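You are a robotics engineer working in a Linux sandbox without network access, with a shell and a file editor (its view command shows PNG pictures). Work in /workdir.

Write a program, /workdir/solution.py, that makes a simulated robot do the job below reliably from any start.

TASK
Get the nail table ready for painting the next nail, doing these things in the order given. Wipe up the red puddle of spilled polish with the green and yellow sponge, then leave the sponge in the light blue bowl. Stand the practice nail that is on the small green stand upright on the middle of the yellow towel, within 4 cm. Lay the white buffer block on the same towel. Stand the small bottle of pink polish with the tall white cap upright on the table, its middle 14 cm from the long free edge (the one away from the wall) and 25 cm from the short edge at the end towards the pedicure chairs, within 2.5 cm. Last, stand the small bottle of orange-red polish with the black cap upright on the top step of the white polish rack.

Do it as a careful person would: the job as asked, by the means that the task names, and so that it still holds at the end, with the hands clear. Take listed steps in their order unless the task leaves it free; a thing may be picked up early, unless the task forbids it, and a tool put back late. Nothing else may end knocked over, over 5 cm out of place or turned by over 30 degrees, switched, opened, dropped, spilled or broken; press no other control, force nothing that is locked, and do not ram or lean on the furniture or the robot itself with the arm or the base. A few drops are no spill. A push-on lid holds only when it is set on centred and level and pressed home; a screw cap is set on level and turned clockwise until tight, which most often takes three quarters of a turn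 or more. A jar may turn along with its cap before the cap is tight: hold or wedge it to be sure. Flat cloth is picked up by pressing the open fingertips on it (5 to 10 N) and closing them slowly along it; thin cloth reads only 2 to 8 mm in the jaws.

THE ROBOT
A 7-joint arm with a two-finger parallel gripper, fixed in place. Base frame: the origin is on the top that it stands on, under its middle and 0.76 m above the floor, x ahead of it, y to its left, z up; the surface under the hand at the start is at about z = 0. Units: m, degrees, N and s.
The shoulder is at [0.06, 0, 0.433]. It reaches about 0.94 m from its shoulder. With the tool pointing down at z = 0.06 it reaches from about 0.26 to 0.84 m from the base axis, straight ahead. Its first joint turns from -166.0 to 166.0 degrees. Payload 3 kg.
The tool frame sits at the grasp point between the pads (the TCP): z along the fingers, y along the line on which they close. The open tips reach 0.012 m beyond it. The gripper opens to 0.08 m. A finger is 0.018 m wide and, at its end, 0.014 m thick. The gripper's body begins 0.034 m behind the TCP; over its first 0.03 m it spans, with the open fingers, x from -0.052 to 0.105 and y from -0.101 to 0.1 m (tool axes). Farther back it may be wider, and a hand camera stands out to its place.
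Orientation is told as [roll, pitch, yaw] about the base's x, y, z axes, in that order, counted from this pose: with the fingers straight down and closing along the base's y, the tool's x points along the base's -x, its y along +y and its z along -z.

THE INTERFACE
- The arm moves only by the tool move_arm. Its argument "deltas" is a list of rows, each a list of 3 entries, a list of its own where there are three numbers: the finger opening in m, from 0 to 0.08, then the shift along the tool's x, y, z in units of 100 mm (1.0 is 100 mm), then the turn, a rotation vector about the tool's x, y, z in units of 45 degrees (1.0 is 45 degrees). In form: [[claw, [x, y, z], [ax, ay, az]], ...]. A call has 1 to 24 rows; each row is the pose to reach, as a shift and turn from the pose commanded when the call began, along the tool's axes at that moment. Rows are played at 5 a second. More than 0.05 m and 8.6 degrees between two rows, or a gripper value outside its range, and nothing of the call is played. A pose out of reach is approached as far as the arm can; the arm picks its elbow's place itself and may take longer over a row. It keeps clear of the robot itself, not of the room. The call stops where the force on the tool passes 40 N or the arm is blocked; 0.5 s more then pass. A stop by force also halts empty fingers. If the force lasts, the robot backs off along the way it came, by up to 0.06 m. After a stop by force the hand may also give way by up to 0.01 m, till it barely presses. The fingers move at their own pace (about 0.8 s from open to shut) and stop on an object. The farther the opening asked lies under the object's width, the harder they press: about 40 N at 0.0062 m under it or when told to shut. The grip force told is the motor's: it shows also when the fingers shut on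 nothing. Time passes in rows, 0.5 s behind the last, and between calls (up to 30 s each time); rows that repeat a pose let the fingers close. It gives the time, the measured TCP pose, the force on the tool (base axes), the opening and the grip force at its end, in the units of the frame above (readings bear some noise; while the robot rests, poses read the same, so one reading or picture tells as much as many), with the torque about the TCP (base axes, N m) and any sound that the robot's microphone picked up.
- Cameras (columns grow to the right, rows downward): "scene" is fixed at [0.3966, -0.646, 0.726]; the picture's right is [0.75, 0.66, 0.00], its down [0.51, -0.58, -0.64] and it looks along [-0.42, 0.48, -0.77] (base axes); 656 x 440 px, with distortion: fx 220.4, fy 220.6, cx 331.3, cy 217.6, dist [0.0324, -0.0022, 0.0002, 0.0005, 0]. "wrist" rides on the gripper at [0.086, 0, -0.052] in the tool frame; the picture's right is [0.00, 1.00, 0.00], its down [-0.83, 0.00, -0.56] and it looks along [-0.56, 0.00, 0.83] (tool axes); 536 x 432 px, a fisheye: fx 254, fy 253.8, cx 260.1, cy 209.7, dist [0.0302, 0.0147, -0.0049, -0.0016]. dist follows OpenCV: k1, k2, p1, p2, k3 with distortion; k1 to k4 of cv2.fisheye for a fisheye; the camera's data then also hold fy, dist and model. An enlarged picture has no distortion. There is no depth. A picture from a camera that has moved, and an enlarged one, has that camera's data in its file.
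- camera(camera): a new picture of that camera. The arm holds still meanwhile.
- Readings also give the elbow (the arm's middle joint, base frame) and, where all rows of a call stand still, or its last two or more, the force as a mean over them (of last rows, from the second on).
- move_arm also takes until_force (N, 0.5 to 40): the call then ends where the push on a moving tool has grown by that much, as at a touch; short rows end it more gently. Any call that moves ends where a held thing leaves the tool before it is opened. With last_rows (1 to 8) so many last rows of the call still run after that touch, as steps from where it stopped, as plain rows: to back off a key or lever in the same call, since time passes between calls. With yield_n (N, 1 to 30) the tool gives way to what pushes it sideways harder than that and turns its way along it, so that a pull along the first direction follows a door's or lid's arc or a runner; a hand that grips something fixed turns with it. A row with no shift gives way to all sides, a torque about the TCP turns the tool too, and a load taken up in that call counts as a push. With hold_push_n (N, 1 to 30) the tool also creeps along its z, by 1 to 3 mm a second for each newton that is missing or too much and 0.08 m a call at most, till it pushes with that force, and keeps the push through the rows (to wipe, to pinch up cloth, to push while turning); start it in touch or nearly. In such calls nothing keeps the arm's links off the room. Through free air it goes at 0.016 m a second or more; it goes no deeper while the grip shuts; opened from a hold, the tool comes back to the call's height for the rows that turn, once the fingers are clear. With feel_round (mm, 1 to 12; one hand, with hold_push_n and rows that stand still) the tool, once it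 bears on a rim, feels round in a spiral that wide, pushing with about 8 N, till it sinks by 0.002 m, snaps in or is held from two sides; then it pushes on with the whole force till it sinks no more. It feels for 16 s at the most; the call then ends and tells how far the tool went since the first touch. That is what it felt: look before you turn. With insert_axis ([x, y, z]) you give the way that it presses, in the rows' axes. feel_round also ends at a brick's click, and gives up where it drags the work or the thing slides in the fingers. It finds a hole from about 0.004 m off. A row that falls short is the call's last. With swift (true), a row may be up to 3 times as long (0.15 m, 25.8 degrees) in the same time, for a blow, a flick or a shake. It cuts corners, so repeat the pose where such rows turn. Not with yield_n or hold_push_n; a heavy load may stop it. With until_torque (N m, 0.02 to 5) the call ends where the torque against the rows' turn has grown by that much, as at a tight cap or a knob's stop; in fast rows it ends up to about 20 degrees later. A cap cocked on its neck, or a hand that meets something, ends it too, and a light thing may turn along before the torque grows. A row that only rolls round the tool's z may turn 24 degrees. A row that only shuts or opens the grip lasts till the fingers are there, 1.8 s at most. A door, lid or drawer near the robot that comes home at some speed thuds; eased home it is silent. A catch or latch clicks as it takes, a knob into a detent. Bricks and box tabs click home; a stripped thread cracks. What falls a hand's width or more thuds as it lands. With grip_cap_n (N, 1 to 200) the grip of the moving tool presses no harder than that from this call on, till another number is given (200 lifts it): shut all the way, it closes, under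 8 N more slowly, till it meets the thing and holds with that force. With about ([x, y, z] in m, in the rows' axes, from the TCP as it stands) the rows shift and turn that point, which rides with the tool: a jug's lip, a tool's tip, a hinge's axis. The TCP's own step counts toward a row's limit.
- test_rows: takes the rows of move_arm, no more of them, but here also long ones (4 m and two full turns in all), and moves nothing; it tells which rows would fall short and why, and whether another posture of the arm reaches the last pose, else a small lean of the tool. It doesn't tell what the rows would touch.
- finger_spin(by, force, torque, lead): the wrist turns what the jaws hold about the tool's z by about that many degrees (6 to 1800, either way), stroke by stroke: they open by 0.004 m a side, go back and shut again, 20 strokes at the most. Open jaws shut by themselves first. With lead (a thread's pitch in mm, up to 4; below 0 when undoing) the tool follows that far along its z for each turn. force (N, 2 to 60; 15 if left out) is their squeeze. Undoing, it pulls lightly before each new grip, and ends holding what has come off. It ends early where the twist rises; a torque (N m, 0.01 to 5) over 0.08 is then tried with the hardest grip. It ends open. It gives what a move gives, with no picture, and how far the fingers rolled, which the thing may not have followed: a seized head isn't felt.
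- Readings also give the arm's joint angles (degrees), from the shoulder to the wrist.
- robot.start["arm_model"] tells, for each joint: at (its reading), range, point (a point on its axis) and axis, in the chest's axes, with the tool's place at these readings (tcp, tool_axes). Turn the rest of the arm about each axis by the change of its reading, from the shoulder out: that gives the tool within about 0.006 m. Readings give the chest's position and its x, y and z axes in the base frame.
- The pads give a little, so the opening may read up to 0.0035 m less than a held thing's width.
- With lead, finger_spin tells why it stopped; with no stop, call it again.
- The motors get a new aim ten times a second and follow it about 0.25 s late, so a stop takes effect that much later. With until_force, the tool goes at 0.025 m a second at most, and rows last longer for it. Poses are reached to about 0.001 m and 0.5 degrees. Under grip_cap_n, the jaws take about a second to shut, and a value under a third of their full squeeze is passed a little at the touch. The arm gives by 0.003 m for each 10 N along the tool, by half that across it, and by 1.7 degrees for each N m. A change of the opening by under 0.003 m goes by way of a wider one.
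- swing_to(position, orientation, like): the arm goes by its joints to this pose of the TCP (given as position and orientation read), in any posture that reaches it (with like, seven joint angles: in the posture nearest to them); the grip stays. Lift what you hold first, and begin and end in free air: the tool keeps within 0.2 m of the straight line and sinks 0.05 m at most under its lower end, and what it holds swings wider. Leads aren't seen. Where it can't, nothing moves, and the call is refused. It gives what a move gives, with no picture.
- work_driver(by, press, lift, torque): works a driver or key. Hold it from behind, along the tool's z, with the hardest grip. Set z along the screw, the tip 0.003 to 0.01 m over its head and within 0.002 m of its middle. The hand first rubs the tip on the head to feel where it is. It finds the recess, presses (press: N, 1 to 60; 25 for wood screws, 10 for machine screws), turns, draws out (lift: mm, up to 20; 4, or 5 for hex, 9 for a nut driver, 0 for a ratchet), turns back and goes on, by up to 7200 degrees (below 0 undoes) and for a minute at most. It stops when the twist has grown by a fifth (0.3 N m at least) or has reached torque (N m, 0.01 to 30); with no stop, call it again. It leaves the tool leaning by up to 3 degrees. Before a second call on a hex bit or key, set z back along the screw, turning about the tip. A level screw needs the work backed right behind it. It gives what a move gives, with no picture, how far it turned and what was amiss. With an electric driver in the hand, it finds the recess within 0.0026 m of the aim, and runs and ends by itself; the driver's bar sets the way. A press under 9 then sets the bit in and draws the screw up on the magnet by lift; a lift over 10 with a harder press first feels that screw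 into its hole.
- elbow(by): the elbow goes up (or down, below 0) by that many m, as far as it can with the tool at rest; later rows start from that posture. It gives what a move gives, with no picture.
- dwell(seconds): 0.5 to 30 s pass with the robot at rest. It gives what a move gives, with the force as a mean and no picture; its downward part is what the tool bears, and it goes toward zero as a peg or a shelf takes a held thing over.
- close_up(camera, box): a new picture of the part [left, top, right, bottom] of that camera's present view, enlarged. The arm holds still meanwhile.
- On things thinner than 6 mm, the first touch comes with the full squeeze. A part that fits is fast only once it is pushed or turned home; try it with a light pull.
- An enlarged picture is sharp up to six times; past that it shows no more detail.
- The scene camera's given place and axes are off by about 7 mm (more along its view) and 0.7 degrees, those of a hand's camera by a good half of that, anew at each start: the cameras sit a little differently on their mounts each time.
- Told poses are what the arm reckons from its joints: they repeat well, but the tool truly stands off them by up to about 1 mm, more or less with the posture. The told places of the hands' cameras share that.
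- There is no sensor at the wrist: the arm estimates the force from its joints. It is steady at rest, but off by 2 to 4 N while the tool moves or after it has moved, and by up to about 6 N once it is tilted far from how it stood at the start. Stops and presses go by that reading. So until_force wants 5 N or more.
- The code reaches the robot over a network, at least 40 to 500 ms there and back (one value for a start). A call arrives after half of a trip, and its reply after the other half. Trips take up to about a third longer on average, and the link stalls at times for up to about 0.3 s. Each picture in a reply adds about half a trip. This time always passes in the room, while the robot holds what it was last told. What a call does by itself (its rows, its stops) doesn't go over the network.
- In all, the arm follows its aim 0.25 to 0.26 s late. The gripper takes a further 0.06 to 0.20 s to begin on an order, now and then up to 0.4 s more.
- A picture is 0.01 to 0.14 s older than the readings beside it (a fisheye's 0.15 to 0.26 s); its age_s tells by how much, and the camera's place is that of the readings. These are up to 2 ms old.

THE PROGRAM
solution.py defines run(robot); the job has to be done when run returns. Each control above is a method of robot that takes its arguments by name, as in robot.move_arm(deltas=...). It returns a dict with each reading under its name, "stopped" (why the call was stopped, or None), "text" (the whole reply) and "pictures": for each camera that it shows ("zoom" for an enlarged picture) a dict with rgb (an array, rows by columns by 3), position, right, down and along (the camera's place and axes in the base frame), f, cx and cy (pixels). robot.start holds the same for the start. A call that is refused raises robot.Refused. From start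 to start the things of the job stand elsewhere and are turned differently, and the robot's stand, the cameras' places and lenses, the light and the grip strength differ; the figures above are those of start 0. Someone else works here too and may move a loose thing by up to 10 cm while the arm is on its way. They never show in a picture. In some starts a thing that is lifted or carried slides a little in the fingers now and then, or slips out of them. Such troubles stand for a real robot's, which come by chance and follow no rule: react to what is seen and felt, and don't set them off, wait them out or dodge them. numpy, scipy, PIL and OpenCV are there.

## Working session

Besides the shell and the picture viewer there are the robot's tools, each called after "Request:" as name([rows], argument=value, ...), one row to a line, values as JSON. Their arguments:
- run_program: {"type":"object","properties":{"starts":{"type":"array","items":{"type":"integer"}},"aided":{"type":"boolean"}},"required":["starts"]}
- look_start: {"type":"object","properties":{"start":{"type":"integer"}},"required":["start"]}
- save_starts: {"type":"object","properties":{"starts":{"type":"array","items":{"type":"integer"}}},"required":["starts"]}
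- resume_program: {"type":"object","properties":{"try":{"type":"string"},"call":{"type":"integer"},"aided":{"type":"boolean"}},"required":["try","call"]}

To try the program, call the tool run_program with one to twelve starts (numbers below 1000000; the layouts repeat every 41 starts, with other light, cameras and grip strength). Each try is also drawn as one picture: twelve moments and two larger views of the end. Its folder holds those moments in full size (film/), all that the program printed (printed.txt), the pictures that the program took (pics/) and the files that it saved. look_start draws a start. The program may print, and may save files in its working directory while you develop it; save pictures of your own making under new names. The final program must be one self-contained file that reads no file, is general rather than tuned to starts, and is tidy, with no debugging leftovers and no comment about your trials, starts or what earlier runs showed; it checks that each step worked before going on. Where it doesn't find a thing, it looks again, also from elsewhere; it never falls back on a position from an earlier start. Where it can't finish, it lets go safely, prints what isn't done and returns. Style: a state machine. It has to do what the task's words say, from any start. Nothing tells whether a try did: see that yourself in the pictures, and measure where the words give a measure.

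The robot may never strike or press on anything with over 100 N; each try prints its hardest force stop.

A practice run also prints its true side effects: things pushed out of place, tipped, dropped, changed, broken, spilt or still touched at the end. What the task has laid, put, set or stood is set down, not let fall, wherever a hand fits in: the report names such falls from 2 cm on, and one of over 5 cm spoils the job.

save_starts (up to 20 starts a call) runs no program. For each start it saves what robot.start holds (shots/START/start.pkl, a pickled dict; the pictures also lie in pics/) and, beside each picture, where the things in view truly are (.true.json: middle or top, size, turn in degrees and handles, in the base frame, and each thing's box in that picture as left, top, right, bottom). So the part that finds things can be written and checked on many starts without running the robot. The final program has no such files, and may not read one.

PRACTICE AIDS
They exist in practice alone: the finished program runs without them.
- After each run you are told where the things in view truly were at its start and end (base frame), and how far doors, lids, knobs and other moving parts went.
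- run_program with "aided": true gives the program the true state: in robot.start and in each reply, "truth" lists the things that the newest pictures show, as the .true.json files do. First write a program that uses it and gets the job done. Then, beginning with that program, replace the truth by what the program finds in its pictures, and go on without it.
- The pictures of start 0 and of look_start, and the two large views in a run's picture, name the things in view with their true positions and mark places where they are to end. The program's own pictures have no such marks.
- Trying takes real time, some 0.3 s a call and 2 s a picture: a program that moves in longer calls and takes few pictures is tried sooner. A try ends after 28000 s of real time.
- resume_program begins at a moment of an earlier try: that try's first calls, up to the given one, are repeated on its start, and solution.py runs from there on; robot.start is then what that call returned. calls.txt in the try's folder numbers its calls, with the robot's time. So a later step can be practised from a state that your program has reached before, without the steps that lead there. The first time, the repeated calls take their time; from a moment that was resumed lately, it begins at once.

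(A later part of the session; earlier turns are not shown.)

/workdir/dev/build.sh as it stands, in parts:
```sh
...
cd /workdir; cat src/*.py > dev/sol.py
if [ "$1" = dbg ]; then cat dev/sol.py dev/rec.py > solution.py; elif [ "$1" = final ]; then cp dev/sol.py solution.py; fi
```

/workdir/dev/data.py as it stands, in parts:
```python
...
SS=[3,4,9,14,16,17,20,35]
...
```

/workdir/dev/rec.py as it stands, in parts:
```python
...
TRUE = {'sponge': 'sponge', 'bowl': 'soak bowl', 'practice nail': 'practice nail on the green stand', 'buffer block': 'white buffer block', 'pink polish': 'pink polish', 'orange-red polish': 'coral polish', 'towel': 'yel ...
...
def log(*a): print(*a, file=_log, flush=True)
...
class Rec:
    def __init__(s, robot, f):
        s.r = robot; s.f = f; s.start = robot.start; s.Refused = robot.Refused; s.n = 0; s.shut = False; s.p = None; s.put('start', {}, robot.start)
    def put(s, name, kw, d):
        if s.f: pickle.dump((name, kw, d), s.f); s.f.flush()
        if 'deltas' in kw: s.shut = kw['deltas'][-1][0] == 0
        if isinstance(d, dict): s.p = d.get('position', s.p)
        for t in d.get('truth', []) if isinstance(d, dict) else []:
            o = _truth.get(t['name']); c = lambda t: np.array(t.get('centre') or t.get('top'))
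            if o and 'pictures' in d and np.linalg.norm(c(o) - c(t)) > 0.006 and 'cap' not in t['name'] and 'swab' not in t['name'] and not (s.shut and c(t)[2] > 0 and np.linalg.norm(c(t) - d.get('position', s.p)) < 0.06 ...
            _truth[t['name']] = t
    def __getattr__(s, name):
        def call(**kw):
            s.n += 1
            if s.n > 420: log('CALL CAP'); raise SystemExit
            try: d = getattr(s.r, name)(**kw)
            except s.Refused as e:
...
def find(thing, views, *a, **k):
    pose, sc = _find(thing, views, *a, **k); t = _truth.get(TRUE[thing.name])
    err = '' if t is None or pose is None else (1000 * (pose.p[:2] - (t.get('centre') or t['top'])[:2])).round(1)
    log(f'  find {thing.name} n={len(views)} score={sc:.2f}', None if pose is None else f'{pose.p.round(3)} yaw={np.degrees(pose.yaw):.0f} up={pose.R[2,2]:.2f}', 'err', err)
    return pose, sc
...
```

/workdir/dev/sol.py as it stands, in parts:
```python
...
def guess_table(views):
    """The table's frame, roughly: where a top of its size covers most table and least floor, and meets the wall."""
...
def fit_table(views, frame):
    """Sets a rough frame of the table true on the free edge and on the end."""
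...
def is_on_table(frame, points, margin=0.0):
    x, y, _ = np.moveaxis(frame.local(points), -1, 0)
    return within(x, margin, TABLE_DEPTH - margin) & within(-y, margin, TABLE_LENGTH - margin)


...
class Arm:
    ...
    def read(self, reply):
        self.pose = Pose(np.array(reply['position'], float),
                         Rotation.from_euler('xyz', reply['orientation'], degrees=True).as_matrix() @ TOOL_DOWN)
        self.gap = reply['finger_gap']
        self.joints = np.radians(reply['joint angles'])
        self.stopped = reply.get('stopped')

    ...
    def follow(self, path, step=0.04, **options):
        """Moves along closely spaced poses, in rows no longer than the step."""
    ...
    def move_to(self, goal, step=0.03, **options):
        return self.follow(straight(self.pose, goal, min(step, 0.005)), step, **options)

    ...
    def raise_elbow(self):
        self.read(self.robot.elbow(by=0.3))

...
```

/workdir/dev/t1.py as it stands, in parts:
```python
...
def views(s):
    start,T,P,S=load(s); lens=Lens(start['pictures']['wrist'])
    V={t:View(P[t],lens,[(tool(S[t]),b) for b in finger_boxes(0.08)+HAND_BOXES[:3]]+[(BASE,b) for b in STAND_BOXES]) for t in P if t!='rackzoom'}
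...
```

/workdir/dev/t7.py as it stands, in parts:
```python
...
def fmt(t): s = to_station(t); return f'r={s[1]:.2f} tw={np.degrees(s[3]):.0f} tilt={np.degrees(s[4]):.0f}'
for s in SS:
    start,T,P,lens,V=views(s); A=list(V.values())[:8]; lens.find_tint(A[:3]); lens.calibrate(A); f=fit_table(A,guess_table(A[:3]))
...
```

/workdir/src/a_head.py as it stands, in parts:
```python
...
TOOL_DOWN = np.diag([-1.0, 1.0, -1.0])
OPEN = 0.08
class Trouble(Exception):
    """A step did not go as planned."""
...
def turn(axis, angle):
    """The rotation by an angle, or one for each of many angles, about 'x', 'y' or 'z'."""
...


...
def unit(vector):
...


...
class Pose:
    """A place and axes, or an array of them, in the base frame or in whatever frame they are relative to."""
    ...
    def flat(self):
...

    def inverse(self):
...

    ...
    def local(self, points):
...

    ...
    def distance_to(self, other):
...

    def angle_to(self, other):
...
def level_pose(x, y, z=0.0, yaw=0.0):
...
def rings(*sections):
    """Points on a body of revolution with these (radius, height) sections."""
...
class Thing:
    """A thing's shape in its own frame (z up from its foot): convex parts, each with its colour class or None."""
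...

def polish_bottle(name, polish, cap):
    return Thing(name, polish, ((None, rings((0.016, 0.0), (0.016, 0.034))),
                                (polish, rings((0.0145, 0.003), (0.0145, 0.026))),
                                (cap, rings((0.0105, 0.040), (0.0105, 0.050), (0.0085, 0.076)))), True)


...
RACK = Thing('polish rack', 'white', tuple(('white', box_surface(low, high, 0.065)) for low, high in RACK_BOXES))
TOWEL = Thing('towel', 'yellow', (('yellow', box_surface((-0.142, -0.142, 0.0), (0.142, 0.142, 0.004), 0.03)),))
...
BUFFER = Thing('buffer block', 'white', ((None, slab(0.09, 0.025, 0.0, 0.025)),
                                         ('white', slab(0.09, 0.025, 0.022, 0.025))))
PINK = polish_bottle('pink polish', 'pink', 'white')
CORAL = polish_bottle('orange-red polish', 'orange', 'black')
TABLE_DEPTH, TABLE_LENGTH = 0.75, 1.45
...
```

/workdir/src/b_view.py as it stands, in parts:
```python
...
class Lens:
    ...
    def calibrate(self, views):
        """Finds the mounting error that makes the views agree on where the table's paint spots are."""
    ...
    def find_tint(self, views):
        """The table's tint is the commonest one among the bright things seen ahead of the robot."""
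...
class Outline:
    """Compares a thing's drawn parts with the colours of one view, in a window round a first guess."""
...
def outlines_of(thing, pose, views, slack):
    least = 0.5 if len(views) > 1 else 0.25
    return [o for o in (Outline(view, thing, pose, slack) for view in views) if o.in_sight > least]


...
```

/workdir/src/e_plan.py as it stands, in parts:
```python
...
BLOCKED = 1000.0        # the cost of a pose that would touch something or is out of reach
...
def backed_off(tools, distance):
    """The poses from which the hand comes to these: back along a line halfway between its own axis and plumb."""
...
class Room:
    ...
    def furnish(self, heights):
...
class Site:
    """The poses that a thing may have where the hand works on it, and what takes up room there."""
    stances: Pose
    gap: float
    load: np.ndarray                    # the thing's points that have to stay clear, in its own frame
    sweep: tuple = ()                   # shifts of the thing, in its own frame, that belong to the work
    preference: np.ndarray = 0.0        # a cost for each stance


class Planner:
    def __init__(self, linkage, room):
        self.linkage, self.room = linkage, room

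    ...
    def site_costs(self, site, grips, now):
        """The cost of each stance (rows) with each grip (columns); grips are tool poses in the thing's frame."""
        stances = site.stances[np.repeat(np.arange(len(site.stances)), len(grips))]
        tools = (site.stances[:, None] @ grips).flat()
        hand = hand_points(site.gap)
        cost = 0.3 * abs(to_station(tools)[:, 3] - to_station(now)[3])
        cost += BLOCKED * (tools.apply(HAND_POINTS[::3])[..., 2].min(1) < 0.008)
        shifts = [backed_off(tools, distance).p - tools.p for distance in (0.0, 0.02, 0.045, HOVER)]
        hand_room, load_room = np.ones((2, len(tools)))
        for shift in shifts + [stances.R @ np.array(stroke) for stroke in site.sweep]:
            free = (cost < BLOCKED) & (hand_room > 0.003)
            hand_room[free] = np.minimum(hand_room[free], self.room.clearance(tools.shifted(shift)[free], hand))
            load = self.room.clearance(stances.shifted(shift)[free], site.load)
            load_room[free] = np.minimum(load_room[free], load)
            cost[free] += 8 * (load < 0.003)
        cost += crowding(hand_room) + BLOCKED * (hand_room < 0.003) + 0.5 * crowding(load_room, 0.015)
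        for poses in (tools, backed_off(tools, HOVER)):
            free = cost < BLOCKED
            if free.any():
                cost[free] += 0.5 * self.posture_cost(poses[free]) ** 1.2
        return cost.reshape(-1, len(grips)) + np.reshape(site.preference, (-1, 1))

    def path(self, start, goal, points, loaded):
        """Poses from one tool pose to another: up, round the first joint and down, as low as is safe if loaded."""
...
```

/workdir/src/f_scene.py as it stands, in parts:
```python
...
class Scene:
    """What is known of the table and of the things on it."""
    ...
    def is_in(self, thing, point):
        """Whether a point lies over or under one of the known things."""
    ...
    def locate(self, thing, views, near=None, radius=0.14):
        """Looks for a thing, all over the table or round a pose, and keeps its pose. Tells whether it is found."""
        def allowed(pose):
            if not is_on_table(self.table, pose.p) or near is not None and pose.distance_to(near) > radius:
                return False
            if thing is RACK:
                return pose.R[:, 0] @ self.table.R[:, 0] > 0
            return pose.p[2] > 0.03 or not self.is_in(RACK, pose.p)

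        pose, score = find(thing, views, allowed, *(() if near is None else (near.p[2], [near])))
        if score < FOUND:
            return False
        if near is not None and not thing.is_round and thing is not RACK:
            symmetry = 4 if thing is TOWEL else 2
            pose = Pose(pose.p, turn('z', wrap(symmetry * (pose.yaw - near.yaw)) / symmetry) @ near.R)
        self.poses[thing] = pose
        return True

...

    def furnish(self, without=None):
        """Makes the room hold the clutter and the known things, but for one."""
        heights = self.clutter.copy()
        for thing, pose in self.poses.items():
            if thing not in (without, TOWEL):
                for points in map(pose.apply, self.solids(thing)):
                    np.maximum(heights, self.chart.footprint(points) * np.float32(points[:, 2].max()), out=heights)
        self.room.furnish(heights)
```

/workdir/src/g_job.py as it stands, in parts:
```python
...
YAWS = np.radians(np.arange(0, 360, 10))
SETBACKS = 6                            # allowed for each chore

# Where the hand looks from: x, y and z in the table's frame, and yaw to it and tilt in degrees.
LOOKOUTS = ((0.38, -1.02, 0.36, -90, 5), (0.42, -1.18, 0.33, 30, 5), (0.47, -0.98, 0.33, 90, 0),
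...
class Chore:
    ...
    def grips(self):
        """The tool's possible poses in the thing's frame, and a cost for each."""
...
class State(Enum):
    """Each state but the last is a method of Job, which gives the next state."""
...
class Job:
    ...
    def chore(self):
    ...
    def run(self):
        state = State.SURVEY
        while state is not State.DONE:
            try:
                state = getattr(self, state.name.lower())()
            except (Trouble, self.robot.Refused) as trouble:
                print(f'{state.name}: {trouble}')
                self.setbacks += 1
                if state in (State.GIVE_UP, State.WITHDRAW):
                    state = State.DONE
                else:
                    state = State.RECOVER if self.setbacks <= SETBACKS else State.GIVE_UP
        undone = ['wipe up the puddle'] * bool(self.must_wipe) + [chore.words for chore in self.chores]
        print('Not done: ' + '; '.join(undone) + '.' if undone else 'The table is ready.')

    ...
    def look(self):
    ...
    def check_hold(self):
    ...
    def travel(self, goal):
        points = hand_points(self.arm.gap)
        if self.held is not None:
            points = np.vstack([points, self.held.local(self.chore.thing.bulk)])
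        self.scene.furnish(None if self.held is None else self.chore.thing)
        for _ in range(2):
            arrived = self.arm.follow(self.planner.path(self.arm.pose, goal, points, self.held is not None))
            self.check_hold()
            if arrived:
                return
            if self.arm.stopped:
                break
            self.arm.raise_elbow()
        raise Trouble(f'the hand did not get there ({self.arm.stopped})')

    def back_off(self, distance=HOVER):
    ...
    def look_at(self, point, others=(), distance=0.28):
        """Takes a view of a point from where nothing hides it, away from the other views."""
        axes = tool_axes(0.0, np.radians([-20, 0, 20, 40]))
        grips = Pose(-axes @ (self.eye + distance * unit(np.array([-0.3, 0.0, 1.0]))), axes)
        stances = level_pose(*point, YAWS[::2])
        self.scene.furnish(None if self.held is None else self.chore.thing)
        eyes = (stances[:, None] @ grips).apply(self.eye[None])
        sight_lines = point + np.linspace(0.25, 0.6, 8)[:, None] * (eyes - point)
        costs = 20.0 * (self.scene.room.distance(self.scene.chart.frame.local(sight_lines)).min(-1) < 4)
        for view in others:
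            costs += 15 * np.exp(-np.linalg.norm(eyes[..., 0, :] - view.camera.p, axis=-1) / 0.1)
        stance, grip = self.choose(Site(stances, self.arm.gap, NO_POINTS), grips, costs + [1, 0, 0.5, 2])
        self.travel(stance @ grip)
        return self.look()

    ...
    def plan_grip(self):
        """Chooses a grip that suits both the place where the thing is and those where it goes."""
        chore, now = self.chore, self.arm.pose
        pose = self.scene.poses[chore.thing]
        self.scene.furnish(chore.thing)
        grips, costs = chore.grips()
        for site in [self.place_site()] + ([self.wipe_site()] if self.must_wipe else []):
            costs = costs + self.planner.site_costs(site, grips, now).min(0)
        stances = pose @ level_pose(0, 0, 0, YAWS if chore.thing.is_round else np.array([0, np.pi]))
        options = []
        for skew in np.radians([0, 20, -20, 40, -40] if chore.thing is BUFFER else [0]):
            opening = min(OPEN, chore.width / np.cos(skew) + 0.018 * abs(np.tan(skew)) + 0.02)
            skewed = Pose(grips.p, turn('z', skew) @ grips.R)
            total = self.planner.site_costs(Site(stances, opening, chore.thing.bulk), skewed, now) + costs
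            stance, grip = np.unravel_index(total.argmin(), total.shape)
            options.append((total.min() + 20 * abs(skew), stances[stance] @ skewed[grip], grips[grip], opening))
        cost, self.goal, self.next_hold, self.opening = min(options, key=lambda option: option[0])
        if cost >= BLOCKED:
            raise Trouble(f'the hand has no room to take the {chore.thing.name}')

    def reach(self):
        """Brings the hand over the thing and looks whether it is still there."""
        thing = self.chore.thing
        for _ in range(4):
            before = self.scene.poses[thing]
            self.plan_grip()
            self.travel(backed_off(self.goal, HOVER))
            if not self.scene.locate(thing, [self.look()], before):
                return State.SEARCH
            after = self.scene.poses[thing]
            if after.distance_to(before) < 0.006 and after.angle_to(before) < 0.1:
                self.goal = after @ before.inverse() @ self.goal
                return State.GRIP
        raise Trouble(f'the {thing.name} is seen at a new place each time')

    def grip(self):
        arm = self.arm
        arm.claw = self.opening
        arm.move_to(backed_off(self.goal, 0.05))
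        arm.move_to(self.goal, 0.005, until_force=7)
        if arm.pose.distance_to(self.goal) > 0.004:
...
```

```bash
cd /workdir; python - <<'E'
import re
def sub(f,a,b,n=1):
    s=open(f).read(); assert s.count(a)>=1,(f,a); open(f,'w').write(s.replace(a,b) if n==0 else s.replace(a,b,n))
# cap
sub('src/a_head.py',"""def polish_bottle(name, polish, cap):
    return Thing(name, polish, ((None, rings((0.016, 0.0), (0.016, 0.034))),
                                (polish, rings((0.0145, 0.003), (0.0145, 0.026))),
                                (cap, rings((0.0105, 0.040), (0.0105, 0.050), (0.0085, 0.076)))), True)
""","""def polish_bottle(name, polish, cap_side, cap_top):
    return Thing(name, polish, ((None, rings((0.016, 0.0), (0.016, 0.034))),
                                (polish, rings((0.0145, 0.003), (0.0145, 0.026))),
                                (cap_side, rings((0.0105, 0.040), (0.0105, 0.050), (0.0085, 0.076))),
                                (cap_top, rings((0.0085, 0.076)))), True)
""")
sub('src/a_head.py',"'pink', 'white')","'pink', None, 'white')       # the cap's side mirrors the table's tint")
sub('src/a_head.py',"'orange', 'black')","'orange', 'black', 'black')")
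sub('src/b_view.py',"""    least = 0.5 if len(views) > 1 else 0.25
    return [o for o in (Outline(view, thing, pose, slack) for view in views) if o.in_sight > least]
""","""    outlines = [Outline(view, thing, pose, slack) for view in views]
    least = max([0.1] + [outline.in_sight / 2 for outline in outlines])
    return [outline for outline in outlines if outline.in_sight > least]
""")
sub('src/f_scene.py',"""        if near is not None and not thing.is_round and thing is not RACK:
            symmetry = 4 if thing is TOWEL else 2
""","""        if near is not None and thing is not RACK:
            symmetry = 360 if thing.is_round else 4 if thing is TOWEL else 2
""")
sub('src/f_scene.py','''    def furnish(self, without=None):
        """Makes the room hold the clutter and the known things, but for one."""
        heights = self.clutter.copy()
''','''    def furnish(self, without=None, trim=0.0):
        """Makes the room hold the known things, but for one, and the clutter, whose heights err on the tall side."""
        heights = np.maximum(self.clutter - np.float32(trim), self.clutter.clip(None, 0.03))
''')
sub('src/e_plan.py',"""    preference: np.ndarray = 0.0        # a cost for each stance
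""","""    preference: np.ndarray = 0.0        # a cost for each stance
    skew: float = 0.0                   # by which the closing fingers turn the thing

    def tools(self, grips):
        return self.stances[:, None] @ Pose(grips.p, turn('z', self.skew) @ grips.R)
""")
sub('src/e_plan.py',"""        stances = site.stances[np.repeat(np.arange(len(site.stances)), len(grips))]
        tools = (site.stances[:, None] @ grips).flat()
""","""        tools, stances = site.tools(grips).flat(), (site.tools(grips) @ grips.inverse()).flat()
""")
sub('src/e_plan.py',"cost[free] += 8 * (load < 0.003)","cost[free] += 20 * (load < 0.003)")
sub('src/g_job.py',"""        stances = pose @ level_pose(0, 0, 0, YAWS if chore.thing.is_round else np.array([0, np.pi]))
        options = []
        for skew in np.radians([0, 20, -20, 40, -40] if chore.thing is BUFFER else [0]):
            opening = min(OPEN, chore.width / np.cos(skew) + 0.018 * abs(np.tan(skew)) + 0.02)
            skewed = Pose(grips.p, turn('z', skew) @ grips.R)
            total = self.planner.site_costs(Site(stances, opening, chore.thing.bulk), skewed, now) + costs
            stance, grip = np.unravel_index(total.argmin(), total.shape)
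            options.append((total.min() + 20 * abs(skew), stances[stance] @ skewed[grip], grips[grip], opening))
        cost, self.goal, self.next_hold, self.opening = min(options, key=lambda option: option[0])
        if cost >= BLOCKED:
            raise Trouble(f'the hand has no room to take the {chore.thing.name}')
""","""        stances = pose @ level_pose(0, 0, 0, YAWS if chore.thing.is_round else np.array([0, np.pi]))
        for trim in (0.0, 0.012, 0.024, 0.036):
            self.scene.furnish(chore.thing, trim)
            options = []
            for skew in np.radians([0, 20, -20, 40, -40] if chore.thing is BUFFER else [0]):
                opening = min(OPEN, chore.width / np.cos(skew) + 0.018 * abs(np.tan(skew)) + 0.02)
                site = Site(stances, opening, chore.thing.bulk, skew=skew)
                total = self.planner.site_costs(site, grips, now) + costs
                stance, grip = np.unravel_index(total.argmin(), total.shape)
                options.append((total.min() + 20 * abs(skew), site.tools(grips)[stance, grip], grips[grip], opening))
            cost, self.goal, self.next_hold, self.opening = min(options, key=lambda option: option[0])
            if cost < BLOCKED:
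                return
        raise Trouble(f'the hand has no room to take the {chore.thing.name}')
""")
sub('src/g_job.py',"""        while state is not State.DONE:
            try:""","""        for step in itertools.count():
            if state is State.DONE:
                break
            if step == MOST_STEPS:
                state = State.GIVE_UP
            try:""")
sub('src/g_job.py',"SETBACKS = 6                            # allowed for each chore\n","SETBACKS = 6                            # allowed for each chore\nMOST_STEPS = 90\n")
sub('src/g_job.py',"        grips = Pose(-axes @ (self.eye + distance * unit(np.array([-0.3, 0.0, 1.0]))), axes)",
"        aim = unit(np.array([-0.3 if self.held is None else -0.05, 0.0, 1.0]))\n        grips = Pose(-axes @ (self.eye + distance * aim), axes)")
sub('src/g_job.py',"""        for _ in range(2):
            arrived = self.arm.follow(self.planner.path(self.arm.pose, goal, points, self.held is not None))
            self.check_hold()
            if arrived:
                return
            if self.arm.stopped:
                break
            self.arm.raise_elbow()
""","""        for attempt in range(2):
            if attempt or abs(self.arm.joints[2]) > 0.45:
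                self.arm.raise_elbow()
            arrived = self.arm.follow(self.planner.path(self.arm.pose, goal, points, self.held is not None))
            self.check_hold()
            if arrived:
                return
            if self.arm.stopped:
                break
""")
sub('src/g_job.py',"""            if not self.scene.locate(thing, [self.look()], before):
                return State.SEARCH
            after = self.scene.poses[thing]
            if after.distance_to(before) < 0.006 and after.angle_to(before) < 0.1:
                self.goal = after @ before.inverse() @ self.goal
                return State.GRIP
        raise Trouble(f'the {thing.name} is seen at a new place each time')

    def grip(self):
        arm = self.arm
        arm.claw = self.opening
        arm.move_to(backed_off(self.goal, 0.05))
        arm.move_to""","""            if self.aim():
                return State.GRIP
        raise Trouble(f'the {thing.name} is seen at a new place each time')

    def aim(self):
        \"\"\"Looks at the thing under the hand and sets the goal true on it. Tells whether it is about where it was.\"\"\"
        thing = self.chore.thing
        before = self.scene.poses[thing]
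        if not self.scene.locate(thing, [self.look()], before):
            raise Trouble(f'the {thing.name} is not seen under the hand')
        after = self.scene.poses[thing]
        self.goal = after @ before.inverse() @ self.goal
        return after.distance_to(before) < 0.006 and after.angle_to(before) < 0.1

    def grip(self):
        arm = self.arm
        arm.claw = self.opening
        arm.move_to(backed_off(self.goal, 0.042), 0.02)
        if not self.aim():
            self.back_off(0.04)
            return State.REACH
        arm.move_to""")
sub('src/g_job.py',"""            before = self.scene.poses[thing]
            self.plan_grip()""","""            self.plan_grip()""")
s=open('dev/rec.py').read()
s=s.replace("            _truth[t['name']] = t\n","""            _truth[t['name']] = t
            if s.shut and 'orientation' in d and t['name'] in TRUE.values() and np.linalg.norm(c(t) - d['position']) < 0.06:
                tool = Pose(np.array(d['position']), Rotation.from_euler('xyz', d['orientation'], degrees=True).as_matrix() @ TOOL_DOWN)
                h = np.r_[1000 * tool.local(c(t)), t.get('tilt') or 0]
                if s.h is None or abs(h - s.h).max() > 2.5: log('      inhand', h.round(0)); s.h = h
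""").replace("s.shut = False;","s.shut = False; s.h = None;").replace("if 'deltas' in kw: s.shut = kw['deltas'][-1][0] == 0","if 'deltas' in kw: s.shut = kw['deltas'][-1][0] == 0; s.h = s.h if s.shut else None")
open('dev/rec.py','w').write(s)
E
dev/build.sh dbg; cat > dev/x.py <<'E'
from t1 import *
np.set_printoptions(precision=2,suppress=True,linewidth=200)
for s in SS:
    start,T,P,lens,V=views(s); A=list(V.values())[:8]; lens.find_tint(A[:3]); lens.calibrate(A); f=fit_table(A,guess_table(A[:3]))
    if s==3: print({k:v for k,v in T['pink polish'].items()},T['sponge'],sep='\n')
    sc=Scene(f); sc.locate(RACK,A); o=[]
    al=lambda p:is_on_table(f,p.p) and not sc.is_in(RACK,p.p)
    p,x=find(PINK,A,al); p2,x2=find(PINK,A,lambda q:al(q) and q.distance_to(p)>.04)
    print(s,(p.p[:2]-T['pink polish']['centre'][:2])*1000,round(x,2),'2nd',round(x2,2),np.array([find(PINK,[v],lambda q:False,0,[p])[1] for v in V.values()]))
E
python dev/x.py; sed -i 's/^for s in SS:/for s in map(int,sys.argv[1:]) if sys.argv[1:] else SS:/' dev/t7.py; python dev/t7.py 9 16 17
```

```text
{'name': 'pink polish', 'centre': [0.354, 0.071, 0.025], 'size': [0.034, 0.034, 0.049], 'yaw': -135.0, 'tilt': 0, 'foot_top_z': [0.0, 0.049]}
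{'name': 'sponge', 'centre': [0.276, -0.231, 0.016], 'corners': [[0.276, -0.177, 0.029], [0.226, -0.209, 0.003], [0.275, -0.284, 0.003], [0.325, -0.252, 0.003]], 'top_z': 0.032}
3 [-1.15 -0.24] 0.84 2nd 0.29 [0.74 0.8  0.8  0.84 0.9  0.87 0.9  0.   0.84]
4 [ 0.35 -0.53] 0.85 2nd 0.41 [0.75 0.74 0.78 0.86 0.9  0.75 0.89 0.   0.81]
9 [-0.9   1.89] 0.89 2nd 0.28 [0.76 0.8  0.88 0.87 0.92 0.8  0.92 0.   0.76]
14 [0.5  1.55] 0.85 2nd 0.56 [0.7  0.7  0.79 0.9  0.89 0.66 0.85 0.   0.8 ]
16 [ 1.02 -0.44] 0.85 2nd 0.42 [0.71 0.65 0.8  0.88 0.89 0.76 0.81 0.   0.66]
17 [ 0.59 -0.34] 0.89 2nd 0.32 [0.84 0.88 0.   0.88 0.9  0.88 0.93 0.   0.82]
20 [ 0.87 -1.13] 0.85 2nd 0.31 [0.78 0.77 0.81 0.72 0.87 0.86 0.9  0.   0.91]
35 [0.21 0.89] 0.89 2nd 0.57 [0.84 0.75 0.77 0.91 0.93 0.   0.89 0.   0.75]
9 [True, True, True, True, True, True, True, True]
   sponge pick r=0.33 tw=-21 tilt=0 off=0.0 op=0.080 c=[0.008] top 0.36 | r=0.31 tw=17 tilt=0 c=[0.063] top 0.11 pc=0.042 | r=0.34 tw=18 tilt=0 c=[0.004] top 0.13 pc=0.044 0.7s
   practi pick r=0.40 tw=-27 tilt=-10 off=0.0 op=0.058 c=[0.011] top 0.13 | r=0.78 tw=-17 tilt=-10 c=[0.071] top 0.16 pc=0.035 0.5s
   buffer pick r=0.47 tw=89 tilt=30 off=0.0 op=0.053 c=[0.004] top 0.23 | r=0.70 tw=81 tilt=30 c=[0.029] top 0.19 pc=0.030 0.9s
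   pink p pick r=0.29 tw=-109 tilt=-20 off=0.0 op=0.042 c=[0.028] top 0.16 | r=0.66 tw=-86 tilt=-20 c=[0.028] top 0.14 pc=0.042 0.4s
   orange pick r=0.27 tw=-144 tilt=-20 off=0.0 op=0.042 c=[0.074] top 0.19 | r=0.56 tw=20 tilt=-20 c=[0.01] top 0.20 pc=0.022 0.4s
16 [True, True, True, True, True, True, True, True]
   sponge pick r=0.30 tw=-46 tilt=10 off=0.0 op=0.080 c=[0.045] top 0.23 | r=0.31 tw=-21 tilt=10 c=[0.06] top 0.10 pc=0.063 | r=0.35 tw=-23 tilt=10 c=[0.004] top 0.12 pc=0.036 0.6s
   practi pick r=0.30 tw=-52 tilt=0 off=0.0 op=0.058 c=[0.013] top 0.12 | r=0.64 tw=-51 tilt=0 c=[0.074] top 0.23 pc=0.037 0.5s
   buffer pick r=0.27 tw=-3 tilt=40 off=0.03 op=0.068 c=[0.006] top 0.10 | r=0.56 tw=-107 tilt=40 c=[0.022] top 0.10 pc=0.000 0.8s
   pink p pick r=0.17 tw=-123 tilt=-40 off=0.0 op=0.042 c=[0.013] top 0.19 | r=0.51 tw=-136 tilt=-40 c=[0.054] top 0.28 pc=0.040 0.4s
   orange pick r=0.20 tw=-8 tilt=30 off=0.0 op=0.042 c=[0.063] top 0.23 | r=0.49 tw=-142 tilt=30 c=[0.019] top 0.20 pc=0.037 0.4s
17 [True, True, True, True, True, True, True, True]
   sponge pick r=0.37 tw=8 tilt=10 off=0.012 op=0.080 c=[0.004] top 0.28 | r=0.37 tw=31 tilt=10 c=[0.065] top 0.10 pc=0.040 | r=0.29 tw=24 tilt=10 c=[0.004] top 0.19 pc=0.032 0.6s
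   practi pick r=0.45 tw=23 tilt=30 off=0.0 op=0.058 c=[0.004] top 0.23 | r=0.84 tw=-175 tilt=30 c=[0.059] top 0.19 pc=0.014 0.7s
   buffer pick r=0.51 tw=-15 tilt=20 off=0.0 op=0.045 c=[0.08] top 0.10 | r=0.79 tw=-159 tilt=20 c=[0.031] top 0.10 pc=0.065 1.0s
   pink p pick r=0.38 tw=-121 tilt=0 off=0.0 op=0.042 c=[0.024] top 0.14 | r=0.75 tw=-107 tilt=0 c=[0.032] top 0.14 pc=0.046 0.4s
   orange pick r=0.34 tw=-112 tilt=-20 off=0.0 op=0.042 c=[0.069] top 0.14 | r=0.60 tw=29 tilt=-20 c=[0.008] top 0.20 pc=0.026 0.4s
```

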